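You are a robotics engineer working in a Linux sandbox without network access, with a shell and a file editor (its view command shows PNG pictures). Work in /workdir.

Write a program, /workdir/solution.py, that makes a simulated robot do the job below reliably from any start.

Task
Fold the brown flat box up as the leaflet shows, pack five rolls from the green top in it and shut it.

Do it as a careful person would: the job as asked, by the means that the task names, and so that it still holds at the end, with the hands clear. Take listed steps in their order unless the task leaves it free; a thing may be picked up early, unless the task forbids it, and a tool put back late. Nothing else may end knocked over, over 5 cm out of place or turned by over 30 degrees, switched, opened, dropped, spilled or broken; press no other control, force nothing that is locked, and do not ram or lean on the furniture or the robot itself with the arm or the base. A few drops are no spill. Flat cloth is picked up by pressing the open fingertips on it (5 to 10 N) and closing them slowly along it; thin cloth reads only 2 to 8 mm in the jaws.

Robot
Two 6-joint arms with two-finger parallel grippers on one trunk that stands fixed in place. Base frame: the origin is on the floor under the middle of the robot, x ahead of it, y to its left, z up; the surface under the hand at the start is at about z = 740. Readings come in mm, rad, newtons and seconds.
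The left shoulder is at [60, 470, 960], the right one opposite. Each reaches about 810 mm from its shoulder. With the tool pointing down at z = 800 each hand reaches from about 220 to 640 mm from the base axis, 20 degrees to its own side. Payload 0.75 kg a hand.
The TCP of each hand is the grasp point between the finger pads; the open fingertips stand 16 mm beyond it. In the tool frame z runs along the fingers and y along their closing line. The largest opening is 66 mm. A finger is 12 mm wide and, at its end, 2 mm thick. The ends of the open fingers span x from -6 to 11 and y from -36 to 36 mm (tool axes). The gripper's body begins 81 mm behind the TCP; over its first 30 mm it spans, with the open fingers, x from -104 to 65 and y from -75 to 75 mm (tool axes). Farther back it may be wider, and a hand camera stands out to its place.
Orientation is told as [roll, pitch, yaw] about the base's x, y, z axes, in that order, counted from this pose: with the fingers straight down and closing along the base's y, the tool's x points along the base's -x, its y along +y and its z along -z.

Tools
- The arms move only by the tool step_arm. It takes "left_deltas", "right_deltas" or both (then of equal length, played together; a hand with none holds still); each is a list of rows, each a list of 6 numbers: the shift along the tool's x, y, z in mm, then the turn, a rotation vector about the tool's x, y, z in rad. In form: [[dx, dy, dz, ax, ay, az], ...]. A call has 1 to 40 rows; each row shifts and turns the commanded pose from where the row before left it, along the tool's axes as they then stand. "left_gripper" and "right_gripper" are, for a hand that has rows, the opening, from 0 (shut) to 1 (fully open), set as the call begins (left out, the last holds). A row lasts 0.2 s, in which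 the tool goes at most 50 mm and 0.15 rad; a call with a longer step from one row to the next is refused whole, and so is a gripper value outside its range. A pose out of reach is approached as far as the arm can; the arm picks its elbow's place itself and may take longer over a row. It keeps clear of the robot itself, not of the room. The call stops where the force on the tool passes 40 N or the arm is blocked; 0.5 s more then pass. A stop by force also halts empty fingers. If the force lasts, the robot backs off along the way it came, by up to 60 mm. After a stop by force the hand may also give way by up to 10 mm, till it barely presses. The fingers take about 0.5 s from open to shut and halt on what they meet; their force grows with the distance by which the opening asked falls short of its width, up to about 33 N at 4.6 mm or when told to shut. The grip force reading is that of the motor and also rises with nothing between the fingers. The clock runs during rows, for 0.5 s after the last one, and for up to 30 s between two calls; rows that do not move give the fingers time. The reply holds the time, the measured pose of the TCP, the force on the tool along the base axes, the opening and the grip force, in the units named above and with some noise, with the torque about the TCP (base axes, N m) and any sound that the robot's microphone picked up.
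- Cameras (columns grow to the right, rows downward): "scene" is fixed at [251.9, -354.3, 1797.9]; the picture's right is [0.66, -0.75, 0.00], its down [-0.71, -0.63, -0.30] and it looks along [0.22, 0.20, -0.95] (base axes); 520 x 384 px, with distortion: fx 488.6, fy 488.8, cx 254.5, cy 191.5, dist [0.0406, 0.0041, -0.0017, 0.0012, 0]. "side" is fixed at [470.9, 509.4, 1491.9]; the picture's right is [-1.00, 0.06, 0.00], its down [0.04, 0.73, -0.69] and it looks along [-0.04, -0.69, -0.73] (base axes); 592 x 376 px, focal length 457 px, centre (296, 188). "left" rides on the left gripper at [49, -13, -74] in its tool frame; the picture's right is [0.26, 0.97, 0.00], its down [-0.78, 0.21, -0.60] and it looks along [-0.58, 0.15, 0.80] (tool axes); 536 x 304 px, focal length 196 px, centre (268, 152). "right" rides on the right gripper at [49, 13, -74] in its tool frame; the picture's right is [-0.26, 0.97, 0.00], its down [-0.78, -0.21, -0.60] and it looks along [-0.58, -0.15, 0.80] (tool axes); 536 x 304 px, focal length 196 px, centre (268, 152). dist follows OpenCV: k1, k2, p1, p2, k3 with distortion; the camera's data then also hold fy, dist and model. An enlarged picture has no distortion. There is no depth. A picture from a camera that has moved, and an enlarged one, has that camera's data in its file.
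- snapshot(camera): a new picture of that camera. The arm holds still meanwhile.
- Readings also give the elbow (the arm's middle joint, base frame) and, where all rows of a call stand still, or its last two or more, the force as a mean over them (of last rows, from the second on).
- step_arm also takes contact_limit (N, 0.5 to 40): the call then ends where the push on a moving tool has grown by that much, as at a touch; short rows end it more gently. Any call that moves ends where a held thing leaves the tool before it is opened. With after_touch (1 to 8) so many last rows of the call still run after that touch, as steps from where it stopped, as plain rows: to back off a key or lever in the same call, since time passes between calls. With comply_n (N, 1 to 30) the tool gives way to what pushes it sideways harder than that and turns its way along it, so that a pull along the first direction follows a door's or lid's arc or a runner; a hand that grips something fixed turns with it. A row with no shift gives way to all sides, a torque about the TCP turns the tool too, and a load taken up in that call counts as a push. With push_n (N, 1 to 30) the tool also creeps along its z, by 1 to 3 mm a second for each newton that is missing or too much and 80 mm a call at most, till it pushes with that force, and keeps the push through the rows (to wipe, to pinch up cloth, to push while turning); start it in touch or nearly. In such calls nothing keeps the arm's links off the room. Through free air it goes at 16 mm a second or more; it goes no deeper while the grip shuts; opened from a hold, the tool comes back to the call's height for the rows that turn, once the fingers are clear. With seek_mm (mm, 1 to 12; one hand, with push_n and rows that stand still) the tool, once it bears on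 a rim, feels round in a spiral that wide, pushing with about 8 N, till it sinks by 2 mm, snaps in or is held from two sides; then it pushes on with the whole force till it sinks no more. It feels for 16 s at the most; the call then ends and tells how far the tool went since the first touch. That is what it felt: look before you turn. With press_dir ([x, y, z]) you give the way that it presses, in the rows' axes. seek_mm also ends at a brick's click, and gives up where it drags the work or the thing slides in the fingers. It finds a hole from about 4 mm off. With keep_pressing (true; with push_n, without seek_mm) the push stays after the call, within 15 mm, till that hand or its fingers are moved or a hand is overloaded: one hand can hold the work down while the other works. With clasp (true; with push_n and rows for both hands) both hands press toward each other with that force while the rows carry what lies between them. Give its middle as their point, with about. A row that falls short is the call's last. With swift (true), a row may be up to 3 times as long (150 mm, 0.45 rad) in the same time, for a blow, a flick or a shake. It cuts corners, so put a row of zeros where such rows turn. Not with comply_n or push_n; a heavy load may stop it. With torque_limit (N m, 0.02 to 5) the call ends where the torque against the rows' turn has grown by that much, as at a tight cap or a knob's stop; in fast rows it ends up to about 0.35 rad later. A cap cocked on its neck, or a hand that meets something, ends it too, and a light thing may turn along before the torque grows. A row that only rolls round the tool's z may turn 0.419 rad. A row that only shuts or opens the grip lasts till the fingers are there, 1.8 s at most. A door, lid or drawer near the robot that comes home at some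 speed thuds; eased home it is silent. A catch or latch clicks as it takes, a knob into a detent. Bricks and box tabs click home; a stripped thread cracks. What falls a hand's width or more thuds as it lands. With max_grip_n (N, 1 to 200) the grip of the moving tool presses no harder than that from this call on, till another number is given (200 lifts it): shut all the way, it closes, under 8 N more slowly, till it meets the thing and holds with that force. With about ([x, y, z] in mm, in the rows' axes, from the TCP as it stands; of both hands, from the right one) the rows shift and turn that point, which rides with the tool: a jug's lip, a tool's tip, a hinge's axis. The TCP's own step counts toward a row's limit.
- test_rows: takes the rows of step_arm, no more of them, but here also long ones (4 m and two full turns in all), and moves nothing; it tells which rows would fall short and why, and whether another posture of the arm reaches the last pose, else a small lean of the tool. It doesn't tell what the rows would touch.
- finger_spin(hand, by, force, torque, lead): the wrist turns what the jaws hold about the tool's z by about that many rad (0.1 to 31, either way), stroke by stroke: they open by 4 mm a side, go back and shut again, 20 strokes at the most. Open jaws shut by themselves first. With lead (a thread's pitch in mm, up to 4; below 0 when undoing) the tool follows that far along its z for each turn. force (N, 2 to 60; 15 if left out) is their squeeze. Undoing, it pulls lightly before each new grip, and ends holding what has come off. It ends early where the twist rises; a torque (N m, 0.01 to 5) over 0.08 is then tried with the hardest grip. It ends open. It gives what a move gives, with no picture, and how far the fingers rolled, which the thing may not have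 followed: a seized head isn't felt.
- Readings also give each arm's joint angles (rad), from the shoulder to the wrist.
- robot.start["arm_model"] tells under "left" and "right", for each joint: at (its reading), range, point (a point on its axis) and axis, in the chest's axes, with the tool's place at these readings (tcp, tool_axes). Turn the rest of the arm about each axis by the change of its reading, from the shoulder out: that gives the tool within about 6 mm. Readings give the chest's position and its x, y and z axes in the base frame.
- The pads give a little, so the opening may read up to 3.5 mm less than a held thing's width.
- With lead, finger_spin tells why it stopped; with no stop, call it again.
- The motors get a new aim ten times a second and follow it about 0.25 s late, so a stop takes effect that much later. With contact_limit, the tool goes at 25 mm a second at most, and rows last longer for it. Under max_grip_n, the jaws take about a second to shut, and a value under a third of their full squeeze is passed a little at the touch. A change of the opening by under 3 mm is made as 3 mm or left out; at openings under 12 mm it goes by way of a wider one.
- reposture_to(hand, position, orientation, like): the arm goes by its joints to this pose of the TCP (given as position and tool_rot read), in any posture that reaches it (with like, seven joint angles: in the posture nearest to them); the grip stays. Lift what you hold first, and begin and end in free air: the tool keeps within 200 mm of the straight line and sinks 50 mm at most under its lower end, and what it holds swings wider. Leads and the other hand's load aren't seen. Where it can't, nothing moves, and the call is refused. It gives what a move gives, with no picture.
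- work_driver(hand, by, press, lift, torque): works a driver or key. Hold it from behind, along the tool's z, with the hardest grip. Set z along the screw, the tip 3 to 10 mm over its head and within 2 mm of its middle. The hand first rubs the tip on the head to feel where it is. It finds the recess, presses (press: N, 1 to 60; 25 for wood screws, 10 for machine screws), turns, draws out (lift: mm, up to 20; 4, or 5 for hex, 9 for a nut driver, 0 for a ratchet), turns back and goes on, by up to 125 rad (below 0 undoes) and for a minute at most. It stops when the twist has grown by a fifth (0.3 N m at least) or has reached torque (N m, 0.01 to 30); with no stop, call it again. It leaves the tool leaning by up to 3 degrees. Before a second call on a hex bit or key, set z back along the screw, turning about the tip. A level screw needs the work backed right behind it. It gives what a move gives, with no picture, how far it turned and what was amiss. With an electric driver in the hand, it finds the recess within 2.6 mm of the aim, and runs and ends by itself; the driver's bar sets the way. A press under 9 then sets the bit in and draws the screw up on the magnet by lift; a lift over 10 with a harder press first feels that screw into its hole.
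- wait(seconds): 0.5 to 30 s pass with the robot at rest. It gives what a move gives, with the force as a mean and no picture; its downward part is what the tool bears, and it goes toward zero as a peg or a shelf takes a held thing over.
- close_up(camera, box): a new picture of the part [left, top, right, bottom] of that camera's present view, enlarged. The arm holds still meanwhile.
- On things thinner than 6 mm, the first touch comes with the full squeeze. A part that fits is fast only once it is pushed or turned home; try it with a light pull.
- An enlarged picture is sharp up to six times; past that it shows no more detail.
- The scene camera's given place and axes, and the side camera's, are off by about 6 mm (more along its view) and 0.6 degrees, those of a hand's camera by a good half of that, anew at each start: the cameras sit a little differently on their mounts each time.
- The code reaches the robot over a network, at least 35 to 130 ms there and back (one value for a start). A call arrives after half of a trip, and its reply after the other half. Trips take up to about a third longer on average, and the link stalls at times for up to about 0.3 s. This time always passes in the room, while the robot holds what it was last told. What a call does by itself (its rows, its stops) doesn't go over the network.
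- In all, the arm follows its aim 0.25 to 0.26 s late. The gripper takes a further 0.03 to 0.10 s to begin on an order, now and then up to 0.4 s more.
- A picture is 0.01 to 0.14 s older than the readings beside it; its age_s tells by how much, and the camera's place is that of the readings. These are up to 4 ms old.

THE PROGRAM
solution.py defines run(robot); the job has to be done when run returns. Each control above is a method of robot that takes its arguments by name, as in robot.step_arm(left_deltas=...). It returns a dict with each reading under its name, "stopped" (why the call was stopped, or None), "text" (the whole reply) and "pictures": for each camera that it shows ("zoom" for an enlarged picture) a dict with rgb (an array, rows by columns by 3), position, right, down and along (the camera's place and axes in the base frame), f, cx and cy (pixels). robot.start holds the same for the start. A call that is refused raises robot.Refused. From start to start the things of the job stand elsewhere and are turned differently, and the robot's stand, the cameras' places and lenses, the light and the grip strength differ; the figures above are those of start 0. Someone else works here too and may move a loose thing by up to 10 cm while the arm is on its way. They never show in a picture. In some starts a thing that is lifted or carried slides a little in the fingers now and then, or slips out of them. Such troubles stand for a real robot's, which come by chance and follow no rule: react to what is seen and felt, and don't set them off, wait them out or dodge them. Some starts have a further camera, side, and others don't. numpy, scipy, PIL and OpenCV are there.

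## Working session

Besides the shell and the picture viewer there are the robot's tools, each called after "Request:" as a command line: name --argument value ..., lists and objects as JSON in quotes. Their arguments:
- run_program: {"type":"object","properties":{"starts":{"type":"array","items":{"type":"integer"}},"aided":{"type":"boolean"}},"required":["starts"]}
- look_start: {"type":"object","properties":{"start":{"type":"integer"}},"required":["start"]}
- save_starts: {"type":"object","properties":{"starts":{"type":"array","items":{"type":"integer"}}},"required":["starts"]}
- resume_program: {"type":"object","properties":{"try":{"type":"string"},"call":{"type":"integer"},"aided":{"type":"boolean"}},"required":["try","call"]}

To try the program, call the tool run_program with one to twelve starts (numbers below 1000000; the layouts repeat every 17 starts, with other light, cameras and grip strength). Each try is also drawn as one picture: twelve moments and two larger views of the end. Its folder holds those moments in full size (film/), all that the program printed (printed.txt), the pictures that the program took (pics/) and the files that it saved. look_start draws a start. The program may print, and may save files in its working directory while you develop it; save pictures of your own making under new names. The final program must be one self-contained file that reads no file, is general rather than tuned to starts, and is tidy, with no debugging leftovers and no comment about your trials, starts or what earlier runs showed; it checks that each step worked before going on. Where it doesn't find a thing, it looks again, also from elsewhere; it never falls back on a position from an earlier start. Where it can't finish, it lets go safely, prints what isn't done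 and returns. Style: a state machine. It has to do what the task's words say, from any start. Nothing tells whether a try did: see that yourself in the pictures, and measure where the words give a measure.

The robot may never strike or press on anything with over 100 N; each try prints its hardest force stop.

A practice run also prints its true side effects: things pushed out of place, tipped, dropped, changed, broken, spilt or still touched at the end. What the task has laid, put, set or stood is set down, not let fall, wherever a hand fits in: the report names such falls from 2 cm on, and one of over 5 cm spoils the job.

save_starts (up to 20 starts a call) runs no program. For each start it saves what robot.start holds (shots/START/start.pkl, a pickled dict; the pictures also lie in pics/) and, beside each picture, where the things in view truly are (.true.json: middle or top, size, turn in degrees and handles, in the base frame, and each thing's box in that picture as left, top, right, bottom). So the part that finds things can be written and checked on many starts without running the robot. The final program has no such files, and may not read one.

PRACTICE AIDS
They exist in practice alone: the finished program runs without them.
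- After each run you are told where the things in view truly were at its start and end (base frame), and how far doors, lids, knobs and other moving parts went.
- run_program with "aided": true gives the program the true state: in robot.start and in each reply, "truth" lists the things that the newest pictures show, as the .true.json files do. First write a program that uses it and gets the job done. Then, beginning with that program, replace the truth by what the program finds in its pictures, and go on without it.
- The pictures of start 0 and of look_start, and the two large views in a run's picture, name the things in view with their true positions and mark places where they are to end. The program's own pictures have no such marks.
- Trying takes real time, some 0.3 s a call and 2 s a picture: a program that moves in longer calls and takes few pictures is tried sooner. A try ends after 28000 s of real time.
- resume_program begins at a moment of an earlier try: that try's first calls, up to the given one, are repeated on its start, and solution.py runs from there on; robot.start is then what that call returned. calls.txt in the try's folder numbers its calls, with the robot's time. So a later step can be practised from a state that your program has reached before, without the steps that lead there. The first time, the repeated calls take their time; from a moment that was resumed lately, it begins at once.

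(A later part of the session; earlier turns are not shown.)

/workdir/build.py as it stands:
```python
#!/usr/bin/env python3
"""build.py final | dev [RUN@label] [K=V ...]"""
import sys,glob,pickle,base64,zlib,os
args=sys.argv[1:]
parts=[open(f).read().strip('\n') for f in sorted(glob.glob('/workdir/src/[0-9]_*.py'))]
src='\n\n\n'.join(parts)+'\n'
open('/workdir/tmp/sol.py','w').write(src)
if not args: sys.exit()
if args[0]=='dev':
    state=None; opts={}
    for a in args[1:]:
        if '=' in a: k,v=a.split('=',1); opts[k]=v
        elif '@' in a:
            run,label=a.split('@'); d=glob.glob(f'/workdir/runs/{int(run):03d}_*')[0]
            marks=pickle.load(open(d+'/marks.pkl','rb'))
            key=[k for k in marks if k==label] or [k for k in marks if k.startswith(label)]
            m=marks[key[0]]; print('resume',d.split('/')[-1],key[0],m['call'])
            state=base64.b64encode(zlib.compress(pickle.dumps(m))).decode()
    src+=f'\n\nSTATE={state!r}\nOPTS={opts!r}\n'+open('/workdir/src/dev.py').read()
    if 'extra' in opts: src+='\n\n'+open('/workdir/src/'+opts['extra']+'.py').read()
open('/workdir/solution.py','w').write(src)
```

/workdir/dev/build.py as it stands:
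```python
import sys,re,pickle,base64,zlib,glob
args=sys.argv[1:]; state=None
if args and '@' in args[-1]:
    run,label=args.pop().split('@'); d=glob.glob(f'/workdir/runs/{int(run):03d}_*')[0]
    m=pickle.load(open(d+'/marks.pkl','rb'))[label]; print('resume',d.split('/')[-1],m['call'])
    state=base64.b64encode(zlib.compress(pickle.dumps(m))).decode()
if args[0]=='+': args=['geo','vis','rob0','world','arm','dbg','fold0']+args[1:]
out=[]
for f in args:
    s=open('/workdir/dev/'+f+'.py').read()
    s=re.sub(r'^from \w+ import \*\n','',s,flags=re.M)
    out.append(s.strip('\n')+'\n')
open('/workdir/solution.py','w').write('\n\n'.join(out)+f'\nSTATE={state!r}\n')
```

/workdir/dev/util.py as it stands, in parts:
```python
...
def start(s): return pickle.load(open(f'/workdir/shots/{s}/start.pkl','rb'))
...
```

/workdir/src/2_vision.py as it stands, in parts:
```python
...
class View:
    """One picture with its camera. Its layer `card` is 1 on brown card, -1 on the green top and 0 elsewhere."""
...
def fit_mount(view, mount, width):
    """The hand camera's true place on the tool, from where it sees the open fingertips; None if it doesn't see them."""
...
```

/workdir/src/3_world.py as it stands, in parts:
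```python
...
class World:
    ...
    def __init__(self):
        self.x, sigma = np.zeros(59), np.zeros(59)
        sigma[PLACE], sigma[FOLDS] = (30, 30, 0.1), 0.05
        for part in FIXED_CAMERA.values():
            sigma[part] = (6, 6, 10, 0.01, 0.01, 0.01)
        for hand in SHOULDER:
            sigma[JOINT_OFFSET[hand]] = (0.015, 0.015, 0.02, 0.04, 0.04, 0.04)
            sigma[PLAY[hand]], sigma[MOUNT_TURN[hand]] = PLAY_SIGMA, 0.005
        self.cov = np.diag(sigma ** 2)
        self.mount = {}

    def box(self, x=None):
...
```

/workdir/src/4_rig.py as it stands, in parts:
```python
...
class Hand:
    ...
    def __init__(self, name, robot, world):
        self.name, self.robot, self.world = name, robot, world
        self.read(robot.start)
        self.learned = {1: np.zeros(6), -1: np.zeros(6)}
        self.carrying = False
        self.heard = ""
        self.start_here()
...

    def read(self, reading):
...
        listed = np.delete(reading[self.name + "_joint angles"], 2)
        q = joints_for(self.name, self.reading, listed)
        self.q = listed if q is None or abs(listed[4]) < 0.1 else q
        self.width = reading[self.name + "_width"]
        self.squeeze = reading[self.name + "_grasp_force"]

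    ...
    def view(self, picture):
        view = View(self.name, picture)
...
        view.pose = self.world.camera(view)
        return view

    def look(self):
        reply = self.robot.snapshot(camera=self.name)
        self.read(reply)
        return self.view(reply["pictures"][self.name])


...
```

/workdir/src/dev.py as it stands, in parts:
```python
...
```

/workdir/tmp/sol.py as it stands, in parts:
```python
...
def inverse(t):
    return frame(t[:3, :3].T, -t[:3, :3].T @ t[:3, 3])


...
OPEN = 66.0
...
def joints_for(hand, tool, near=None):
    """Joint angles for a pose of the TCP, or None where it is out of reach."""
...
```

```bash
        self.look_from(self.right, self.world.box() @ pointing(vec(-60, -360, 190), 75, 20), options, above=180)

    def pack(self):
        hand = self.left
        while len(self.packed) < ROLLS:
            seat, toward = next(entry for entry in ROLL_SEATS if entry[0] not in self.packed)
            self.look_from(hand, self.world.box() @ pointing(vec(-30, 110, 110), -70, 10))
            self.pick_roll(hand, 0)
            box = self.world.box()
            poses = [roll_pose(apply(box, vec(*seat, 0))[:2], bearing(box[:, 0]) + way, 0, TABLE_Z + CARD)
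                     for way in (toward, toward + 180)]
            self.rolls.pop(0)
            self.put_roll(hand, min(poses, key=hand.wrist_turn), 70)
            self.packed.append(seat)
        return "shut"

    def shut(self):
        left, right = self.left, self.right
        self.look_at_lid()
        front, back = Across(left, "front"), Across(right, "back")
        self.look_from(left, poke(front, 125, 80, -35))
        left.move([poke(front, 100, 42), poke(front, 83, 42)], 0, step=12, settle=1)
        low = self.world.fold("back") + 0.7 * self.world.fold("lid") - 9
        right.travel(back.inner(vec(260, 0, 45), -45, 20), 20, above=150)
        right.move([paddle(back, low, 0, width=20)], step=16)
        rise = [stage for stage in ((25, 4), (33, 7), (42, 9), (52, 11), (62, 12), (72, 12), (82, 12), (90, 13))
                if stage[0] > low + 5]
        right.push([paddle(back, *stage, width=np.interp(stage[0], (25, 55), (20, OPEN))) for stage in rise], OPEN,
                   step=14)
        for stages in (((22, 122), (29, 100), (35, 76)), ((40, 58), (46, 53)), ((54, 47), (60, 49)), ((66, 48),)):
            right.push([paddle(back, 90, lid, at) for lid, at in stages], step=8, settle=1)
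        tuck = self.world.fold("tuck")
        left.move([poke(front, 115, 50), poke(front, 115, 105), poke(front, *tuck_face(24, tuck, 32, 10))],
                  step=15, settle=1)
        for folds in ((tuck, 80, 95), (112,)):
            left.push([poke(front, *tuck_face(24, fold, 32)) for fold in folds], step=6, settle=1)
        for rise, fold, r in ((20, 110, 30), (16, 107, 28), (12, 103, 23)):
            right.push([paddle(back, 90, 90 - rise, 48)], step=2, settle=1, press=3, at=-back.side * OPEN / 2)
            left.push([poke(front, *tuck_face(rise, fold, r))], step=4)
        left.move([poke(front, 100, 68), poke(front, 130, 100)], step=15)
        for lid, press in ((84, 5), (89, 8)):
            right.push([paddle(back, 90, lid, 48)], step=2, press=press, at=-back.side * OPEN / 2)
        off = paddle(back, 90, 86, 48)
        right.send(right.plan([off], 1, 0.1) + right.plan([off @ shift(0, 0, -70)], 20, 0.1))
        self.world.expect({"back": 89, "lid": 88, "tuck": 91, "near wing": 90, "far wing": 90,
                           "near back ear": 90, "far back ear": 90}, 2)
        return "check"

    def check(self):
        self.park(self.right)
        hand = self.left
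        self.look_from(hand, self.world.box() @ pointing(vec(-30, 150, 110), -70, 10), options_for("lid", 30, 92))
        for x in (0,):
            def pose(height):
                return self.world.box() @ pointing(vec(x, 55, height), 0, 0, 90)
            hand.travel(pose(80), 50)
            hand.move([pose(66)], step=10, settle=1)
            hand.push([pose(56)], step=2, press=10)
            hand.send(hand.plan([pose(60)], 2, 0.1) + hand.plan([pose(110)], 25, 0.1))
        self.look_from(hand, self.world.box() @ pointing(vec(-30, 150, 110), -70, 10), options_for("lid", 30, 92))
        self.park()
        return "done"

    def let_go(self):
        """Opens both hands and lifts them clear."""
        self.pinning = None
        for hand in (self.left, self.right):
            hand.drop_plans()
            if hand.pose[2, 3] < TABLE_Z + 130:
                hand.set_width(min(max(hand.width + 12, 30), OPEN), grip=FULL_GRIP)
                hand.move([hand.pose @ shift(0, 0, -75)], step=15)

    def recover(self):
        self.let_go()
        self.locate(self.world.x[2] + np.radians(np.arange(-45, 46, 3)))


STEPS = {
    "survey": "finding the box",
    "clear": "putting the rolls aside",
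    "near_side": "folding up the near side",
    "far_side": "folding up the far side",
    "back_ears": "turning in the back ears",
    "front_ears": "turning in the front ears",
    "front_wall": "folding up the front wall",
    "lock": "locking the front wall",
    "lid_flaps": "folding the lid's flaps",
    "open_lid": "creasing the back wall",
    "pack": "packing the rolls",
    "shut": "shutting the lid",
    "check": "pressing the lid home",
}
TRIES = 4


def run(robot, job=None, state="survey"):
    job = job or Job(robot)
    setbacks, upset = dict.fromkeys(STEPS, 0), False
    while state != "done" and setbacks[state] < TRIES:
        try:
            if upset:
                job.recover()
            state, upset = getattr(job, state)(), False
        except (Setback, robot.Refused) as trouble:
            print(f"Setback in {STEPS[state]}: {trouble}")
            setbacks[state], upset = setbacks[state] + 1, True
    if state == "done":
        print("The box is folded, packed with five rolls and shut.")
    else:
        print("Not done:", ", ".join(list(STEPS.values())[list(STEPS).index(state):]))
E
python3 - <<'E'
s=open('/workdir/src/3_world.py').read()
s=s.replace("for r in (24, 12, 6) if r <= reach","for r in (40, 24, 12, 6) if r <= reach")
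open('/workdir/src/3_world.py','w').write(s)
E
cat > dev.py <<'E'
# ================= DEV HOOKS =================
import sys,pickle,base64,zlib,time,traceback,copy
np.set_printoptions(linewidth=200,suppress=True,precision=1)
SHORT={'right side':'near side','left side':'far side','right front ear':'near front ear','left front ear':'far front ear','right back ear':'near back ear','left back ear':'far back ear','front wall':'front','wall top':'rim','inner wall':'inner','back wall':'back','lid':'lid','lid flap':'tuck','right lid wing':'near wing','left lid wing':'far wing'}
def truth(reply):
    out={}
    for t in reply.get('truth',None) or []:
        n=t['name']
        if n=='brown flat box': out['box']=(*t['centre'],(t['yaw']+360)%360-180,t['tilt'])
        elif 'now' in t and n.startswith('brown'): out[SHORT.get(n[15:],n[15:])]=t['now']
        elif n=='roll': out.setdefault('rolls',[]).append((*t['centre'],t.get('tilt',0)))
    return out
def brief(n): return ''.join(w[0] for w in n.split()).upper() if ' ' in n else n
LOGF=open('log.txt','w'); LOOKF=open('looks.pkl','wb'); MARKS={}; G={}
def log(*a): print(*a,file=LOGF); LOGF.flush()
def where():
    f=sys._getframe(2); names=[]
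    while f and len(names)<2:
        n=f.f_code.co_name
        if n not in ('send','push','move','settle','set_width','travel','g','dev_send','look','observe','look_from','dev_see','wrapped','<lambda>','scene_view'): names.append(f'{n}:{f.f_lineno}')
        f=f.f_back
    return names[0]
def tline(tr):
    b=tr.get('box')
    return ' '.join(f'{brief(k)}={v:.0f}' for k,v in sorted(tr.items()) if k not in('box','rolls') and abs(v)>0.6)+(f' box {b[0]:.0f} {b[1]:.0f} {b[3]:.0f}'+(f' UP {b[2]:.0f} {b[4]}' if b[2]>742 or b[4]>1 else '') if b else '')
class Counted:
    def __init__(self,robot,n=0): self._r=robot; self.n=n; self.start=robot.start; self.Refused=robot.Refused; self.last=robot.start; self.picture=None
    def __getattr__(self,k):
        f=getattr(self._r,k)
        def g(**kw):
            self.n+=1
            r=self.last=f(**kw)
            if k in('snapshot','close_up'): self.picture=list(r['pictures'].values())[0]
            if k=='step_arm':
                name='left' if 'left_deltas' in kw else 'right'; job=G['job']; hand=getattr(job,name)
                q=joints_for(name,pose_read(r,name),hand.aim); q=hand.q if q is None else q
                B=inverse(job.world.box()); T=B@job.world.tool(name,q); w=r[name+'_width']
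                tip=apply(T,TIP); miss=tip-apply(B@hand.goal,TIP); F=B[:3,:3]@np.array(r[name+'_ft_force'])
                f0=lambda v:','.join(f'{x:.0f}' for x in v)
                extra=' '.join(f'[{kk[:60]}: {str(v)[:160]}]' for kk,v in r.items() if (kk not in self.start and kk!='truth' and 'joints allow' not in kk) or (kk=='stopped' and v))
                log(f"{self.n} {r['t']:.0f}s {where()} {name[0].upper()}{len(kw[name+'_deltas'])} tip {f0(tip)} miss {f0(miss)} w{w:.0f} g{r[name+'_grasp_force']:.0f} F{f0(F)} |",tline(truth(r)),extra)
            return r
        return g
_see=World.see
def dev_see(self,view,options=(),reach=12):
    R=G['robot']; tr=truth(R.last); before=dict(x=self.x.copy(),cov=self.cov.copy()); t0=time.time()
    ok=_see(self,view,options,reach); f=self.folds(); b=tr.get('box')
    p={k:(cv2.imencode('.png',np.ascontiguousarray(v[:,:,::-1]))[1] if k=='rgb' else v) for k,v in R.picture.items()}
    pickle.dump(dict(n=R.n,where=where(),name=view.name,picture=p,joints=view.joints,mount=getattr(view,'mount',None),options=list(options),reach=reach,truth=tr,ok=ok,after=self.x.copy(),**before),LOOKF); LOOKF.flush()
    errs=' '.join(f'{brief(k)}={f[k]:.0f}/{tr[k]:.0f}' for k in HINGES if k in tr and (abs(f[k]-tr[k])>3 or (options and k in options[0]))) if tr else ' '.join(f'{brief(k)}={v:.0f}' for k,v in f.items() if abs(v)>0.6)
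    log(f"{R.n} SEE {view.name} {where()} {'ok' if ok else 'FAIL'} clash {outline_clash(view,self.box_in(view),panel_frames(f)):.2f} {time.time()-t0:.1f}s box",
        f'{self.x[0]:.0f} {self.x[1]:.0f} {math.degrees(self.x[2]):.1f}', 'err',vec(self.x[0]-b[0],self.x[1]-b[1],math.degrees(self.x[2])-b[3]) if b else '',errs)
    if OPTS.get('truth') and tr:
        bad={k:tr[k] for k in HINGES if k in tr and abs(f[k]-tr[k])>5}
        if bad or not ok:
            self.x,self.cov=before['x'],before['cov']
            self.expect({k:tr[k] for k in HINGES if k in tr and (abs(tr[k]-self.fold(k))>2 or k in bad)},1.0)
            if b and not ok and view.name!='scene':
                for i,(v,s) in enumerate(((b[0],3),(b[1],3),(math.radians(b[3]),0.02))): self.reset(i,v,s)
            ok2=_see(self,view,(),reach); log('    truth used',list(bad),ok2); ok=ok2 or bool(b)
    return ok
World.see=dev_see
def snapshot_job(job):
    d={k:v for k,v in job.__dict__.items() if k not in('robot','world','left','right','scene','pinning')}
    hands={h.name:{k:v for k,v in h.__dict__.items() if k not in('robot','world')} for h in (job.left,job.right)}
    scene={k:v for k,v in job.scene.__dict__.items() if not(isinstance(v,np.ndarray) and v.size>100)}
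    return copy.deepcopy(dict(job=d,hands=hands,world=job.world.__dict__,scene=scene,pinning=job.pinning.name if job.pinning else None))
def restore_job(m,robot):
    job=Job.__new__(Job); job.__dict__.update(m['job']); job.robot=robot; job.world=World(); job.world.__dict__.update(m['world'])
    for n,d in m['hands'].items():
        h=Hand.__new__(Hand); h.__dict__.update(d); h.robot,h.world=robot,job.world; setattr(job,n,h)
    job.scene=View.__new__(View); job.scene.__dict__.update(m['scene']); job.pinning=getattr(job,m['pinning']) if m['pinning'] else None
    return job
def mark(label,state=None):
    key=f"{label}.{G['robot'].n}"; MARKS[key]=dict(snapshot_job(G['job']),call=G['robot'].n,state=state or label)
    pickle.dump(MARKS,open('marks.pkl','wb')); log('=== MARK',key,f"real {time.time()-G['t0']:.0f}")
class Enough(Exception): pass
def wrap_state(name):
    f=getattr(Job,name)
    def wrapped(self):
        mark(name)
        if name==OPTS.get('stop'): raise Enough()
        try: return f(self)
        except (Setback,G['robot'].Refused) as e:
            log('!!! SETBACK',name,e,' <- '.join(f'{x.name}:{x.lineno}' for x in traceback.extract_tb(e.__traceback__)[:0:-1]))
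            G['setbacks']=G.get('setbacks',0)+1
            if G['setbacks']>int(OPTS.get('setbacks',99)): raise Enough()
            raise
    setattr(Job,name,wrapped)
def shot(name,centre=(0,0,30),half=190):
    job=G['job']; job.scene_view(apply(job.world.box(),[np.array(centre)+half*vec(np.cos(a),np.sin(a),0) for a in np.arange(0,6.28,0.5)]))
    cv2.imwrite(name+'.png',G['robot'].picture['rgb'][:,:,::-1]); log('SHOT',name,tline(truth(G['robot'].last)),np.round(truth(G['robot'].last).get('rolls',[])).tolist())
real_run=run
def run(robot):
    G['t0']=time.time()
    for n in STEPS: wrap_state(n)
    if STATE:
        m=pickle.loads(zlib.decompress(base64.b64decode(STATE))); R=G['robot']=Counted(robot,m['call']); job=restore_job(m,R); state=OPTS.get('state',m['state'])
    else:
        R=G['robot']=Counted(robot); job=Job(R); state='survey'
    G['job']=job
    try:
        if 'experiment' in globals(): experiment(job)
        else: real_run(R,job,state)
    except Enough: pass
    except Exception: log(traceback.format_exc()); print(traceback.format_exc())
    shot('end'); log('END real',round(time.time()-G['t0']),'offsets',*(np.degrees(job.world.x[s]) for s in JOINT_OFFSET.values()))
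    print('calls',R.n,'setbacks',G.get('setbacks',0)); print(' '*2600)
E
cd /workdir; ./build.py dev truth=1 setbacks=0 stop=back_ears; python3 -c "import ast;ast.parse(open('solution.py').read())"; python3 -m pyflakes solution.py 2>/dev/null | head; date
```

```text
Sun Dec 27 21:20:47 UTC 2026
```

Request:
run_program --starts '[2,5]' --aided true

```text
start 2: the program ran to its end; ended at 11 s after 6 calls; force stops 0; side effects: none; picture: runs/061_start2/film.png
truly, at the start (base frame, mm): brown flat box middle [435.0, -249.0, 741.0], turned 179.0 degrees; roll middle [347.0, 76.0, 750.0], turned -33.0 degrees; brown flat box inside top [435.0, -250.0, 743.0], turned 179.0 degrees; roll middle [310.0, -24.0, 750.0], turned -65.0 degrees; roll middle [440.0, -20.0, 750.0], turned 10.0 degrees; roll middle [447.0, 82.0, 750.0], turned 29.0 degrees; roll middle [556.0, 22.0, 750.0], turned 82.0 degrees; brown flat box right side middle [302.0, -246.0, 741.0], turned to 0.0 degrees (shut 90.0, open 0.0); brown flat box front wall middle [437.0, -140.0, 741.0], turned to -0.0 degrees (shut 90.0, open 0.0); brown flat box back wall middle [433.0, -357.0, 741.0], turned to -0.0 degrees (shut 90.0, open 0.0); brown flat box right front ear middle [304.0, -139.0, 741.0], turned to -0.0 degrees (shut 90.0, open 0.0); brown flat box wall top middle [438.0, -111.0, 741.0], turned to -0.0 degrees (shut 90.0, open 0.0); brown flat box right back ear middle [300.0, -354.0, 741.0], turned to 0.0 degrees (shut 90.0, open 0.0); brown flat box inner wall middle [438.0, -81.0, 741.0], turned to -0.0 degrees (shut 90.0, open 0.0); brown flat box left side middle [568.0, -251.0, 741.0], turned to 0.0 degrees (shut 90.0, open 0.0); brown flat box left front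 ear middle [570.0, -144.0, 741.0], turned to -0.0 degrees (shut 90.0, open 0.0)
truly, at the end (base frame, mm): brown flat box middle [435.0, -249.0, 741.0], turned 179.0 degrees; roll middle [347.0, 76.0, 750.0], turned -33.0 degrees; brown flat box inside top [435.0, -250.0, 743.0], turned 179.0 degrees; roll middle [310.0, -24.0, 750.0], turned -65.0 degrees; roll middle [440.0, -20.0, 750.0], turned 10.0 degrees; roll middle [447.0, 82.0, 750.0], turned 29.0 degrees; roll middle [556.0, 22.0, 750.0], turned 82.0 degrees; brown flat box right back ear middle [300.0, -354.0, 741.0], turned to 0.0 degrees (shut 90.0, open 0.0); brown flat box back wall middle [433.0, -357.0, 741.0], turned to -0.0 degrees (shut 90.0, open 0.0); brown flat box right lid wing middle [309.0, -461.0, 741.0], turned to 0.0 degrees (shut 90.0, open 0.0); brown flat box lid middle [431.0, -460.0, 741.0], turned to 0.0 degrees (shut 90.0, open 0.0); brown flat box right side middle [302.0, -246.0, 741.0], turned to 0.0 degrees (shut 90.0, open 0.0); brown flat box lid flap middle [429.0, -558.0, 741.0], turned to 0.0 degrees (shut 90.0, open 0.0); brown flat box left back ear middle [566.0, -359.0, 741.0], turned to 0.0 degrees (shut 90.0, open 0.0); brown flat box left lid wing middle [554.0, -466.0, 741.0], turned to 0.0 degrees (shut 90.0, open 0.0); brown flat box right front ear middle [304.0, -139.0, 741.0], turned to -0.0 degrees (shut 90.0, open 0.0)
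truly, parts that move: brown flat box right side turns from 90 (shut) to 0 (open) degrees: 0 at the start, 0 to 0 on the way, 0 at the end; brown flat box front wall turns from 90 (shut) to 0 (open) degrees: -0 at the start, -0 to -0 on the way, -0 at the end; brown flat box back wall turns from 90 (shut) to 0 (open) degrees: -0 at the start, -0 to -0 on the way, -0 at the end; brown flat box right front ear turns from 90 (shut) to 0 (open) degrees: -0 at the start, -0 to -0 on the way, -0 at the end; brown flat box wall top turns from 90 (shut) to 0 (open) degrees: -0 at the start, -0 to -0 on the way, -0 at the end; brown flat box right back ear turns from 90 (shut) to 0 (open) degrees: 0 at the start, 0 to 0 on the way, 0 at the end; brown flat box inner wall turns from 90 (shut) to 0 (open) degrees: -0 at the start, -0 to -0 on the way, -0 at the end; brown flat box left side turns from 90 (shut) to 0 (open) degrees: 0 at the start, 0 to 0 on the way, 0 at the end

start 5: the program ran to its end; ended at 12 s after 6 calls; force stops 0; side effects: none; picture: runs/061_start5/film.png
truly, at the start (base frame, mm): brown flat box middle [481.0, -305.0, 741.0], turned -163.0 degrees; roll middle [437.0, -16.0, 750.0], turned 14.0 degrees; brown flat box inside top [481.0, -306.0, 743.0], turned -163.0 degrees; roll middle [361.0, -34.0, 750.0], turned -86.0 degrees; roll middle [390.0, 119.0, 750.0], turned -11.0 degrees; roll middle [506.0, 76.0, 750.0], turned 55.0 degrees; roll middle [592.0, -81.0, 750.0], turned 110.0 degrees; brown flat box right side middle [353.0, -344.0, 741.0], turned to 0.0 degrees (shut 90.0, open 0.0); brown flat box right front ear middle [322.0, -241.0, 741.0], turned to -0.0 degrees (shut 90.0, open 0.0); brown flat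 box front wall middle [449.0, -201.0, 741.0], turned to -0.0 degrees (shut 90.0, open 0.0); brown flat box wall top middle [440.0, -172.0, 741.0], turned to -0.0 degrees (shut 90.0, open 0.0); brown flat box inner wall middle [431.0, -144.0, 741.0], turned to -0.0 degrees (shut 90.0, open 0.0); brown flat box right back ear middle [385.0, -446.0, 741.0], turned to 0.0 degrees (shut 90.0, open 0.0); brown flat box back wall middle [512.0, -408.0, 741.0], turned to -0.0 degrees (shut 90.0, open 0.0); brown flat box left side middle [608.0, -265.0, 741.0], turned to 0.0 degrees (shut 90.0, open 0.0); brown flat box left front ear middle [576.0, -163.0, 741.0], turned to -0.0 degrees (shut 90.0, open 0.0)
truly, at the end (base frame, mm): brown flat box middle [481.0, -305.0, 741.0], turned -163.0 degrees; roll middle [437.0, -16.0, 750.0], turned 14.0 degrees; brown flat box inside top [481.0, -306.0, 743.0], turned -163.0 degrees; roll middle [361.0, -34.0, 750.0], turned -86.0 degrees; roll middle [390.0, 119.0, 750.0], turned -11.0 degrees; roll middle [506.0, 76.0, 750.0], turned 55.0 degrees; roll middle [592.0, -81.0, 750.0], turned 110.0 degrees; brown flat box right back ear middle [385.0, -446.0, 741.0], turned to 0.0 degrees (shut 90.0, open 0.0); brown flat box back wall middle [512.0, -408.0, 741.0], turned to -0.0 degrees (shut 90.0, open 0.0); brown flat box right side middle [353.0, -344.0, 741.0], turned to 0.0 degrees (shut 90.0, open 0.0); brown flat box right lid wing middle [426.0, -546.0, 741.0], turned to 0.0 degrees (shut 90.0, open 0.0); brown flat box lid middle [543.0, -506.0, 741.0], turned to 0.0 degrees (shut 90.0, open 0.0); brown flat box left back ear middle [639.0, -368.0, 741.0], turned to 0.0 degrees (shut 90.0, open 0.0); brown flat box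 right front ear middle [322.0, -241.0, 741.0], turned to -0.0 degrees (shut 90.0, open 0.0); brown flat box lid flap middle [571.0, -601.0, 741.0], turned to 0.0 degrees (shut 90.0, open 0.0); brown flat box front wall middle [449.0, -201.0, 741.0], turned to -0.0 degrees (shut 90.0, open 0.0)
truly, parts that move: brown flat box right side turns from 90 (shut) to 0 (open) degrees: 0 at the start, 0 to 0 on the way, 0 at the end; brown flat box right front ear turns from 90 (shut) to 0 (open) degrees: -0 at the start, -0 to -0 on the way, -0 at the end; brown flat box front wall turns from 90 (shut) to 0 (open) degrees: -0 at the start, -0 to -0 on the way, -0 at the end; brown flat box wall top turns from 90 (shut) to 0 (open) degrees: -0 at the start, -0 to -0 on the way, -0 at the end; brown flat box inner wall turns from 90 (shut) to 0 (open) degrees: -0 at the start, -0 to -0 on the way, -0 at the end; brown flat box right back ear turns from 90 (shut) to 0 (open) degrees: 0 at the start, 0 to 0 on the way, 0 at the end; brown flat box back wall turns from 90 (shut) to 0 (open) degrees: -0 at the start, -0 to -0 on the way, -0 at the end; brown flat box left side turns from 90 (shut) to 0 (open) degrees: 0 at the start, 0 to 0 on the way, 0 at the end
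```

```bash
cd /workdir; cat > l.sh <<'E'
#!/bin/bash
# l.sh START [grep-pattern] [cols]
d=$(ls -d /workdir/runs/*_start$1 | sort | tail -1); echo $d; grep -E "${2:-.}" $d/log.txt | cut -c1-${3:-190}
E
chmod +x l.sh; ./l.sh 2; ./l.sh 5
```

```text
/workdir/runs/061_start2
=== MARK survey.0 real 0
1 3s park:1090 L14 tip 298,429,244 miss 0,-1,0 w66 g0 F10,-3,3 |  box 435 -249 -1 
2 7s park:1090 R14 tip 297,-599,239 miss -1,1,-5 w66 g0 F-7,5,-3 |  box 435 -249 -1 
3 SEE scene locate:1115 ok clash 0.01 0.3s box 417 -248 -0.9 err [-18.3   0.6   0.1] 
4 11s calibrate:1138 R14 tip -59,-119,116 miss 0,2,1 w66 g0 F-9,-4,2 |  box 435 -249 -1 
Traceback (most recent call last):
  File "solution.py", line 1796, in run
    else: real_run(R,job,state)
          ~~~~~~~~^^^^^^^^^^^^^
  File "solution.py", line 1681, in run
    state, upset = getattr(job, state)(), False
                   ~~~~~~~~~~~~~~~~~~~^^
  File "solution.py", line 1775, in wrapped
    try: return f(self)
                ~^^^^^^
  File "solution.py", line 1460, in survey
    self.calibrate(self.right, vec(0, -70, 0), (((-60, -50, 115), 80, 0, 0), ((-20, 70, 95), 110, 20, -90),
    ~~~~~~~~~~~~~~^^^^^^^^^^^^^^^^^^^^^^^^^^^^^^^^^^^^^^^^^^^^^^^^^^^^^^^^^^^^^^^^^^^^^^^^^^^^^^^^^^^^^^^^^
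  File "solution.py", line 1138, in calibrate
    self.look_from(hand, pointing(tip, toward, tilt, spin), slack=0.3)
    ~~~~~~~~~~~~~~^^^^^^^^^^^^^^^^^^^^^^^^^^^^^^^^^^^^^^^^^^^^^^^^^^^^
  File "solution.py", line 1129, in look_from
    self.observe(hand, options, slack)
    ~~~~~~~~~~~~^^^^^^^^^^^^^^^^^^^^^^
  File "solution.py", line 1120, in observe
    view = hand.look()
  File "solution.py", line 840, in look
    self.read(reply)
    ~~~~~~~~~^^^^^^^
  File "solution.py", line 683, in read
    self.reading = pose_read(reading, self.name)
                   ~~~~~~~~~^^^^^^^^^^^^^^^^^^^^
  File "solution.py", line 661, in pose_read
    rot = Rotation.from_euler("xyz", reading[hand + "_tool_rot"]).as_matrix() @ DOWN
                                     ~~~~~~~^^^^^^^^^^^^^^^^^^^^
KeyError: 'right_tool_rot'
SHOT end  box 435 -249 -1 [[347.0, 76.0, 750.0, 0.0], [310.0, -24.0, 750.0, 0.0], [440.0, -20.0, 750.0, 0.0], [447.0, 82.0, 750.0, 0.0], [556.0, 22.0, 750.0, 0.0]]
END real 5 offsets [0. 0. 0. 0. 0. 0.] [0. 0. 0. 0. 0. 0.]
/workdir/runs/061_start5
=== MARK survey.0 real 0
1 4s park:1090 L14 tip 296,432,242 miss -1,2,-2 w66 g0 F8,-1,1 |  box 481 -305 17 
2 7s park:1090 R14 tip 297,-600,242 miss -0,0,-2 w66 g0 F-6,5,-2 |  box 481 -305 17 
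3 SEE scene locate:1115 ok clash 0.01 0.3s box 479 -310 17.2 err [-1.9 -4.7  0.2] 
4 11s calibrate:1138 R14 tip -73,-98,114 miss -1,2,-1 w66 g0 F-10,0,2 |  box 481 -305 17 
Traceback (most recent call last):
  File "solution.py", line 1796, in run
    else: real_run(R,job,state)
          ~~~~~~~~^^^^^^^^^^^^^
  File "solution.py", line 1681, in run
    state, upset = getattr(job, state)(), False
                   ~~~~~~~~~~~~~~~~~~~^^
  File "solution.py", line 1775, in wrapped
    try: return f(self)
                ~^^^^^^
  File "solution.py", line 1460, in survey
    self.calibrate(self.right, vec(0, -70, 0), (((-60, -50, 115), 80, 0, 0), ((-20, 70, 95), 110, 20, -90),
    ~~~~~~~~~~~~~~^^^^^^^^^^^^^^^^^^^^^^^^^^^^^^^^^^^^^^^^^^^^^^^^^^^^^^^^^^^^^^^^^^^^^^^^^^^^^^^^^^^^^^^^^
  File "solution.py", line 1138, in calibrate
    self.look_from(hand, pointing(tip, toward, tilt, spin), slack=0.3)
    ~~~~~~~~~~~~~~^^^^^^^^^^^^^^^^^^^^^^^^^^^^^^^^^^^^^^^^^^^^^^^^^^^^
  File "solution.py", line 1129, in look_from
    self.observe(hand, options, slack)
    ~~~~~~~~~~~~^^^^^^^^^^^^^^^^^^^^^^
  File "solution.py", line 1120, in observe
    view = hand.look()
  File "solution.py", line 840, in look
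    self.read(reply)
    ~~~~~~~~~^^^^^^^
  File "solution.py", line 683, in read
    self.reading = pose_read(reading, self.name)
                   ~~~~~~~~~^^^^^^^^^^^^^^^^^^^^
  File "solution.py", line 661, in pose_read
    rot = Rotation.from_euler("xyz", reading[hand + "_tool_rot"]).as_matrix() @ DOWN
                                     ~~~~~~~^^^^^^^^^^^^^^^^^^^^
KeyError: 'right_tool_rot'
SHOT end  box 481 -305 17 [[437.0, -16.0, 750.0, 0.0], [361.0, -34.0, 750.0, 0.0], [390.0, 119.0, 750.0, 0.0], [506.0, 76.0, 750.0, 0.0], [592.0, -81.0, 750.0, 0.0]]
END real 5 offsets [0. 0. 0. 0. 0. 0.] [0. 0. 0. 0. 0. 0.]
```

```bash
cd /workdir/src; wc -l *.py; python3 - <<'E'
s=open('4_rig.py').read()
s=s.replace('''        reply = self.robot.snapshot(camera=self.name)
        self.read(reply)
        return self.view(reply["pictures"][self.name])
''','''        return self.view(self.robot.snapshot(camera=self.name)["pictures"][self.name])
''')
s=s.replace('''        view.joints, view.mount = self.q.copy(), inverse(self.reading) @ view.given
        if self.name not in self.world.mount and self.width > OPEN - 4:
            mount = fit_mount(view, view.mount, self.width)
            if mount is not None:
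                self.world.mount[self.name] = mount
        view.mount = self.world.mount.get(self.name, view.mount)
''','''        if self.fitted_mount is None and self.width > OPEN - 4:
            self.fitted_mount = fit_mount(view, self.given_mount, self.width)
        q = joints_for(self.name, view.given @ inverse(self.given_mount), self.q)
        view.joints = self.q.copy() if q is None or abs(self.q[4]) < 0.1 else q
        view.mount = self.given_mount if self.fitted_mount is None else self.fitted_mount
''')
s=s.replace('''        self.view(robot.start["pictures"][name])
''','''        picture = robot.start["pictures"][name]
        self.given_mount, self.fitted_mount = inverse(self.reading) @ View(name, picture).given, None
        self.view(picture)
''')
open('4_rig.py','w').write(s)
s=open('3_world.py').read()
s=s.replace("        self.mount = {}\n","")
open('3_world.py','w').write(s)
s=open('dev.py').read()
s=s.replace("print(traceback.format_exc())\n","print(traceback.format_exc()[-300:])\n").replace("log(traceback.format_exc())","log(traceback.format_exc()[-700:])")
open('dev.py','w').write(s)
E
cd ..; ./build.py dev truth=1 setbacks=0 stop=back_ears
```

```text
  252 1_geometry.py
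  289 2_vision.py
  105 3_world.py
  221 4_rig.py
  181 5_moves.py
  630 6_job.py
  108 dev.py
 1786 total
```

Request:
run_program --starts '[2,5]' --aided true

```text
start 2: the program ran to its end; ended at 101 s after 74 calls; force stops 0; side effects: none; picture: runs/062_start2/film.png
truly, at the start (base frame, mm): brown flat box middle [435.0, -249.0, 741.0], turned 179.0 degrees; roll middle [347.0, 76.0, 750.0], turned -33.0 degrees; brown flat box inside top [435.0, -250.0, 743.0], turned 179.0 degrees; roll middle [310.0, -24.0, 750.0], turned -65.0 degrees; roll middle [440.0, -20.0, 750.0], turned 10.0 degrees; roll middle [447.0, 82.0, 750.0], turned 29.0 degrees; roll middle [556.0, 22.0, 750.0], turned 82.0 degrees; brown flat box right side middle [302.0, -246.0, 741.0], turned to 0.0 degrees (shut 90.0, open 0.0); brown flat box front wall middle [437.0, -140.0, 741.0], turned to -0.0 degrees (shut 90.0, open 0.0); brown flat box back wall middle [433.0, -357.0, 741.0], turned to -0.0 degrees (shut 90.0, open 0.0); brown flat box right front ear middle [304.0, -139.0, 741.0], turned to -0.0 degrees (shut 90.0, open 0.0); brown flat box wall top middle [438.0, -111.0, 741.0], turned to -0.0 degrees (shut 90.0, open 0.0); brown flat box right back ear middle [300.0, -354.0, 741.0], turned to 0.0 degrees (shut 90.0, open 0.0); brown flat box inner wall middle [438.0, -81.0, 741.0], turned to -0.0 degrees (shut 90.0, open 0.0); brown flat box left side middle [568.0, -251.0, 741.0], turned to 0.0 degrees (shut 90.0, open 0.0); brown flat box left front ear middle [570.0, -144.0, 741.0], turned to -0.0 degrees (shut 90.0, open 0.0)
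truly, at the end (base frame, mm): brown flat box middle [435.0, -249.0, 741.0], turned 179.0 degrees; roll middle [325.0, 209.0, 750.0], turned 29.0 degrees; brown flat box inside top [435.0, -250.0, 743.0], turned 179.0 degrees; roll middle [395.0, 209.0, 750.0], turned -32.0 degrees; roll middle [465.0, 209.0, 750.0], turned 92.0 degrees; roll middle [534.0, 210.0, 750.0], turned 33.0 degrees; roll middle [310.0, -24.0, 750.0], turned -65.0 degrees; brown flat box lid flap middle [429.0, -558.0, 741.0], turned to 0.0 degrees (shut 90.0, open 0.0); brown flat box right lid wing middle [309.0, -461.0, 741.0], turned to 0.0 degrees (shut 90.0, open 0.0); brown flat box inner wall middle [438.0, -81.0, 741.0], turned to -0.0 degrees (shut 90.0, open 0.0); brown flat box lid middle [431.0, -460.0, 741.0], turned to 0.0 degrees (shut 90.0, open 0.0); hinge pin middle [465.0, 522.0, 759.0], turned -90.0 degrees; hinge pin middle [427.0, 522.0, 759.0], turned -90.0 degrees; pin rest middle [445.0, 525.0, 750.0], turned -90.0 degrees; brown flat box wall top middle [438.0, -111.0, 741.0], turned to -0.0 degrees (shut 90.0, open 0.0); hinge pin middle [389.0, 522.0, 759.0], turned -90.0 degrees
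truly, parts that move: brown flat box right side turns from 90 (shut) to 0 (open) degrees: 0 at the start, 0 to 0 on the way, 0 at the end; brown flat box front wall turns from 90 (shut) to 0 (open) degrees: -0 at the start, -0 to -0 on the way, -0 at the end; brown flat box back wall turns from 90 (shut) to 0 (open) degrees: -0 at the start, -0 to -0 on the way, -0 at the end; brown flat box right front ear turns from 90 (shut) to 0 (open) degrees: -0 at the start, -0 to -0 on the way, -0 at the end; brown flat box wall top turns from 90 (shut) to 0 (open) degrees: -0 at the start, -0 to -0 on the way, -0 at the end; brown flat box right back ear turns from 90 (shut) to 0 (open) degrees: 0 at the start, 0 to 0 on the way, 0 at the end; brown flat box inner wall turns from 90 (shut) to 0 (open) degrees: -0 at the start, -0 to -0 on the way, -0 at the end; brown flat box left side turns from 90 (shut) to 0 (open) degrees: 0 at the start, 0 to 0 on the way, 0 at the end

start 5: the program ran to its end; ended at 132 s after 84 calls; force stops 0; side effects: none; picture: runs/062_start5/film.png
truly, at the start (base frame, mm): brown flat box middle [481.0, -305.0, 741.0], turned -163.0 degrees; roll middle [437.0, -16.0, 750.0], turned 14.0 degrees; brown flat box inside top [481.0, -306.0, 743.0], turned -163.0 degrees; roll middle [361.0, -34.0, 750.0], turned -86.0 degrees; roll middle [390.0, 119.0, 750.0], turned -11.0 degrees; roll middle [506.0, 76.0, 750.0], turned 55.0 degrees; roll middle [592.0, -81.0, 750.0], turned 110.0 degrees; brown flat box right side middle [353.0, -344.0, 741.0], turned to 0.0 degrees (shut 90.0, open 0.0); brown flat box right front ear middle [322.0, -241.0, 741.0], turned to -0.0 degrees (shut 90.0, open 0.0); brown flat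 box front wall middle [449.0, -201.0, 741.0], turned to -0.0 degrees (shut 90.0, open 0.0); brown flat box wall top middle [440.0, -172.0, 741.0], turned to -0.0 degrees (shut 90.0, open 0.0); brown flat box inner wall middle [431.0, -144.0, 741.0], turned to -0.0 degrees (shut 90.0, open 0.0); brown flat box right back ear middle [385.0, -446.0, 741.0], turned to 0.0 degrees (shut 90.0, open 0.0); brown flat box back wall middle [512.0, -408.0, 741.0], turned to -0.0 degrees (shut 90.0, open 0.0); brown flat box left side middle [608.0, -265.0, 741.0], turned to 0.0 degrees (shut 90.0, open 0.0); brown flat box left front ear middle [576.0, -163.0, 741.0], turned to -0.0 degrees (shut 90.0, open 0.0)
truly, at the end (base frame, mm): brown flat box middle [481.0, -305.0, 741.0], turned -163.0 degrees; roll middle [321.0, 204.0, 750.0], turned -13.0 degrees; brown flat box inside top [481.0, -306.0, 743.0], turned -163.0 degrees; roll middle [391.0, 206.0, 750.0], turned 58.0 degrees; roll middle [463.0, 206.0, 750.0], turned 33.0 degrees; roll middle [532.0, 206.0, 750.0], turned -56.0 degrees; roll middle [382.0, -11.0, 750.0], turned 130.0 degrees; hinge pin middle [427.0, 522.0, 759.0], turned -90.0 degrees; brown flat box right lid wing middle [426.0, -546.0, 741.0], turned to 0.0 degrees (shut 90.0, open 0.0); hinge pin middle [465.0, 522.0, 759.0], turned -90.0 degrees; pin rest middle [445.0, 525.0, 750.0], turned -90.0 degrees; brown flat box right back ear middle [385.0, -446.0, 741.0], turned to 0.0 degrees (shut 90.0, open 0.0); hinge pin middle [503.0, 522.0, 759.0], turned -90.0 degrees; brown flat box lid middle [543.0, -506.0, 741.0], turned to 0.0 degrees (shut 90.0, open 0.0); brown flat box right side middle [353.0, -344.0, 741.0], turned to 0.0 degrees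 (shut 90.0, open 0.0); brown flat box lid flap middle [571.0, -601.0, 741.0], turned to 0.0 degrees (shut 90.0, open 0.0)
truly, parts that move: brown flat box right side turns from 90 (shut) to 0 (open) degrees: 0 at the start, 0 to 0 on the way, 0 at the end; brown flat box right front ear turns from 90 (shut) to 0 (open) degrees: -0 at the start, -0 to -0 on the way, -0 at the end; brown flat box front wall turns from 90 (shut) to 0 (open) degrees: -0 at the start, -0 to -0 on the way, -0 at the end; brown flat box wall top turns from 90 (shut) to 0 (open) degrees: -0 at the start, -0 to -0 on the way, -0 at the end; brown flat box inner wall turns from 90 (shut) to 0 (open) degrees: -0 at the start, -0 to -0 on the way, -0 at the end; brown flat box right back ear turns from 90 (shut) to 0 (open) degrees: 0 at the start, 0 to 0 on the way, 0 at the end; brown flat box back wall turns from 90 (shut) to 0 (open) degrees: -0 at the start, -0 to -0 on the way, -0 at the end; brown flat box left side turns from 90 (shut) to 0 (open) degrees: 0 at the start, 0 to 0 on the way, 0 at the end
```

```bash
cd /workdir; ./l.sh 2 . 150| head -120; ./l.sh 5 'SEE|MARK|SETB|END'
```

```text
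/workdir/runs/062_start2
=== MARK survey.0 real 0
1 3s park:1088 L14 tip 298,429,245 miss 1,-1,1 w66 g0 F10,-3,3 |  box 435 -249 -1 
2 7s park:1088 R14 tip 297,-599,240 miss -0,1,-4 w66 g0 F-9,5,-3 |  box 435 -249 -1 
3 SEE scene locate:1113 ok clash 0.01 0.2s box 417 -248 -0.9 err [-18.1   0.6   0.1] 
4 11s calibrate:1136 R14 tip -59,-119,116 miss 1,2,1 w66 g0 F-10,-4,1 |  box 435 -249 -1 
5 SEE right calibrate:1136 ok clash 0.09 0.2s box 425 -250 -1.0 err [-9.8 -0.7  0. ] 
6 15s calibrate:1136 R14 tip -24,0,96 miss -3,1,1 w66 g0 F-11,-5,3 |  box 435 -249 -1 
7 SEE right calibrate:1136 ok clash 0.08 0.1s box 427 -249 -1.0 err [-8.  0. -0.] 
8 18s calibrate:1136 R14 tip -100,-31,96 miss 1,1,1 w66 g0 F9,6,-3 |  box 435 -249 -1 
9 SEE right calibrate:1136 ok clash 0.02 0.1s box 427 -249 -1.0 err [-8.4  0.1 -0. ] 
10 23s park:1088 R22 tip -124,-351,241 miss -2,2,-3 w66 g0 F-8,5,-4 |  box 435 -249 -1 
11 27s calibrate:1136 L14 tip -22,238,111 miss -0,-1,-4 w66 g0 F-13,16,-1 |  box 435 -249 -1 
12 SEE left calibrate:1136 ok clash 0.02 0.2s box 428 -251 -1.4 err [-7.  -2.4 -0.4] 
13 29s calibrate:1136 L8 tip -90,218,99 miss 2,0,4 w66 g0 F9,-14,-3 |  box 435 -249 -1 
14 SEE left calibrate:1136 ok clash 0.02 0.2s box 428 -252 -1.4 err [-6.9 -3.  -0.4] 
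15 33s calibrate:1136 L15 tip 17,220,90 miss -1,-1,0 w66 g0 F1,-2,4 |  box 435 -249 -1 
16 SEE left calibrate:1136 ok clash 0.12 0.2s box 428 -252 -1.4 err [-7.  -3.5 -0.4] 
=== MARK clear.16 real 14
17 37s park:1088 L17 tip -146,678,242 miss 0,-1,-2 w66 g0 F8,-2,2 |  box 435 -249 -1 
19 41s pick_roll:1394 L14 tip 4,330,51 miss -1,1,-1 w66 g0 F-0,1,3 |  box 435 -249 -1 
21 42s pick_roll:1403 L1 tip 6,329,30 miss 0,-2,1 w66 g0 F3,-4,4 |  box 435 -249 -1 
22 43s pick_roll:1403 L1 tip 4,330,28 miss -2,0,-1 w66 g0 F16,-17,-5 |  box 435 -249 -1 
23 44s pick_roll:1404 L2 tip 3,331,5 miss -3,1,-2 w66 g0 F-7,6,3 |  box 435 -249 -1 
24 44s pick_roll:1404 L1 tip 5,330,4 miss -0,-0,-3 w66 g0 F-11,10,3 |  box 435 -249 -1 
25 46s pick_roll:1405 L2 tip 7,330,5 miss 1,-0,-2 w52 g33 F-0,0,4 |  box 435 -249 -1 [left_mean force: [-4.15, 3.97, 3.48]] [right_mean force: [-2.43,
26 49s put_roll:1413 L9 tip -116,453,33 miss 3,-2,1 w52 g33 F3,-4,3 |  box 435 -249 -1 
27 50s put_roll:1413 L1 tip -118,455,31 miss 1,1,-1 w52 g33 F3,-2,3 |  box 435 -249 -1 
28 50s put_roll:1416 L2 tip -117,455,10 miss 1,1,2 w52 g33 F3,-2,5 |  box 435 -249 -1 
29 51s put_roll:1416 L1 tip -118,456,7 miss 0,1,-1 w52 g33 F0,1,3 |  box 435 -249 -1 
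30 52s put_roll:1418 L1 tip -119,455,6 miss -0,0,-2 w60 g0 F2,-3,3 |  box 435 -249 -1 [left_mean force: [2.5, -1.78, 3.1]] [right_mean force: [-2.03, 
31 54s put_roll:1419 L2 tip -120,455,52 miss -2,0,-0 w60 g0 F-2,2,-7 |  box 435 -249 -1 
32 56s pick_roll:1394 L8 tip -93,323,50 miss 0,2,-2 w66 g0 F3,-4,4 |  box 435 -249 -1 
34 58s pick_roll:1394 L10 tip -80,343,54 miss -2,-1,2 w66 g0 F2,-4,5 |  box 435 -249 -1 
36 61s pick_roll:1394 L10 tip -54,378,50 miss 0,-1,-2 w66 g0 F2,-2,4 |  box 435 -249 -1 
38 62s pick_roll:1403 L1 tip -54,378,29 miss -0,-1,0 w66 g0 F2,-4,5 |  box 435 -249 -1 
39 63s pick_roll:1404 L2 tip -54,378,8 miss 0,-1,1 w66 g0 F2,-2,3 |  box 435 -249 -1 
40 64s pick_roll:1404 L1 tip -54,378,6 miss 0,-1,-1 w66 g0 F9,-9,-8 |  box 435 -249 -1 
41 65s pick_roll:1405 L2 tip -54,378,7 miss 0,-1,0 w52 g33 F8,-8,0 |  box 435 -249 -1 [left_mean force: [8.18, -9.42, -1.62]] [right_mean force: [-1.2
42 67s put_roll:1413 L8 tip -47,454,34 miss 2,-2,2 w52 g33 F3,-2,4 |  box 435 -249 -1 
43 68s put_roll:1413 L1 tip -48,455,31 miss 1,-1,-1 w52 g33 F2,-2,4 |  box 435 -249 -1 
44 69s put_roll:1416 L2 tip -48,456,8 miss 1,-1,-0 w52 g34 F4,-2,3 |  box 435 -249 -1 
45 70s put_roll:1416 L1 tip -47,456,7 miss 1,-1,-1 w52 g33 F9,-8,-6 |  box 435 -249 -1 
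46 71s put_roll:1418 L1 tip -49,457,7 miss -0,1,-1 w60 g0 F10,-8,-5 |  box 435 -249 -1 [left_mean force: [10.11, -8.57, -6.17]] [right_mean force: [-1
47 72s put_roll:1419 L2 tip -50,457,50 miss -1,1,-2 w60 g0 F-2,2,-8 |  box 435 -249 -1 
48 74s pick_roll:1394 L8 tip 114,270,47 miss -3,1,-6 w65 g0 F-15,15,3 |  box 435 -249 -1 
50 75s pick_roll:1403 L1 tip 118,267,33 miss -0,-2,3 w65 g0 F-13,12,4 |  box 435 -249 -1 
51 76s pick_roll:1403 L1 tip 121,266,34 miss 3,-3,4 w65 g0 F19,-17,-5 |  box 435 -249 -1 
52 77s pick_roll:1404 L2 tip 122,267,10 miss 3,-2,3 w65 g0 F-10,9,3 |  box 435 -249 -1 
53 78s pick_roll:1404 L1 tip 118,269,9 miss -1,-0,1 w65 g0 F3,-3,-6 |  box 435 -249 -1 
54 79s pick_roll:1405 L2 tip 117,269,9 miss -1,-0,2 w52 g33 F15,-13,-1 |  box 435 -249 -1 [left_mean force: [10.12, -10.58, -1.56]] [right_mean force:
55 81s put_roll:1413 L9 tip 23,455,37 miss 0,-2,5 w52 g33 F3,-2,4 |  box 435 -249 -1 
56 82s put_roll:1413 L1 tip 19,457,30 miss -4,-0,-3 w52 g33 F-9,5,2 |  box 435 -249 -1 
57 83s put_roll:1416 L2 tip 23,456,9 miss -1,-1,1 w52 g33 F-9,5,5 |  box 435 -249 -1 
58 84s put_roll:1416 L1 tip 24,456,9 miss 0,-0,1 w52 g33 F-8,5,4 |  box 435 -249 -1 
59 85s put_roll:1418 L1 tip 23,456,9 miss -1,-1,0 w60 g0 F-8,5,4 |  box 435 -249 -1 [left_mean force: [-8.5, 5.07, 3.31]] [right_mean force: [-0.81, 0
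60 86s put_roll:1419 L2 tip 23,457,55 miss -0,-0,2 w60 g0 F3,-1,-7 |  box 435 -249 -1 
61 88s pick_roll:1394 L8 tip -2,231,46 miss -3,4,-6 w66 g0 F-15,19,1 |  box 435 -249 -1 
63 89s pick_roll:1403 L1 tip -1,229,25 miss -3,3,-4 w66 g0 F-14,16,3 |  box 435 -249 -1 
64 90s pick_roll:1403 L1 tip 2,226,30 miss 0,-1,1 w66 g0 F6,-10,-6 |  box 435 -249 -1 
65 91s pick_roll:1404 L2 tip 1,228,3 miss -1,1,-4 w66 g0 F-15,18,3 |  box 435 -249 -1 
66 92s pick_roll:1404 L1 tip 3,226,6 miss 1,-0,-1 w66 g0 F12,-16,-6 |  box 435 -249 -1 
67 94s pick_roll:1405 L2 tip 3,227,8 miss 2,0,1 w53 g32 F-3,4,1 |  box 435 -249 -1 [left_mean force: [5.04, -6.54, -1.0]] [right_mean force: [-0.71, 0
68 96s put_roll:1413 L8 tip 95,456,34 miss 3,-3,2 w53 g32 F1,-0,4 |  box 435 -249 -1 
69 97s put_roll:1413 L1 tip 92,458,31 miss -1,-1,-1 w53 g33 F-3,0,2 |  box 435 -249 -1 
70 98s put_roll:1416 L2 tip 94,459,9 miss 1,-1,1 w53 g33 F1,-2,3 |  box 435 -249 -1 
71 99s put_roll:1416 L1 tip 94,458,8 miss 1,-1,-0 w53 g33 F13,-7,-5 |  box 435 -249 -1 
72 100s put_roll:1418 L1 tip 93,459,8 miss 1,0,-0 w60 g0 F10,-5,-4 |  box 435 -249 -1 [left_mean force: [12.87, -7.16, -5.06]] [right_mean force: [-0.
73 100s put_roll:1419 L2 tip 92,460,50 miss -0,1,-2 w60 g0 F-2,1,-7 |  box 435 -249 -1 
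!!! SETBACK clear there is no free spot for a roll shift_roll:1426 <- put_rolls_aside:1452 <- clear:1472
SHOT end  box 435 -249 -1 [[325.0, 209.0, 750.0, 0.0], [395.0, 209.0, 750.0, 0.0], [465.0, 209.0, 750.0, 0.0], [534.0, 210.0, 750.0, 0.0], [310.0, -24
END real 46 offsets [-0.6 -0.1  0.2  3.1  0.9  3.8] [-0.1 -0.   0.3 -0.8  2.  -0.7]
/workdir/runs/062_start5
=== MARK survey.0 real 0
3 SEE scene locate:1113 ok clash 0.01 0.3s box 479 -310 17.2 err [-1.9 -4.7  0.2] 
5 SEE right calibrate:1136 ok clash 0.06 0.2s box 479 -309 17.1 err [-2.  -3.6  0.1] 
7 SEE right calibrate:1136 ok clash 0.07 0.1s box 480 -307 17.0 err [-0.7 -2.  -0. ] 
9 SEE right calibrate:1136 ok clash 0.02 0.1s box 479 -306 16.8 err [-2.2 -1.2 -0.2] 
12 SEE left calibrate:1136 ok clash 0.07 0.2s box 478 -306 16.9 err [-2.6 -0.8 -0.1] 
14 SEE left calibrate:1136 ok clash 0.02 0.2s box 478 -306 17.0 err [-2.7 -0.7 -0. ] 
16 SEE left calibrate:1136 ok clash 0.01 0.2s box 478 -306 17.0 err [-2.6 -0.8 -0. ] 
=== MARK clear.16 real 14
!!! SETBACK clear there is no free spot for a roll shift_roll:1426 <- put_rolls_aside:1452 <- clear:1472
END real 56 offsets [-0.1 -0.  -0.1  1.2 -0.  -0.5] [ 0.5  0.   0.3 -1.4  0.3 -1.6]
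```

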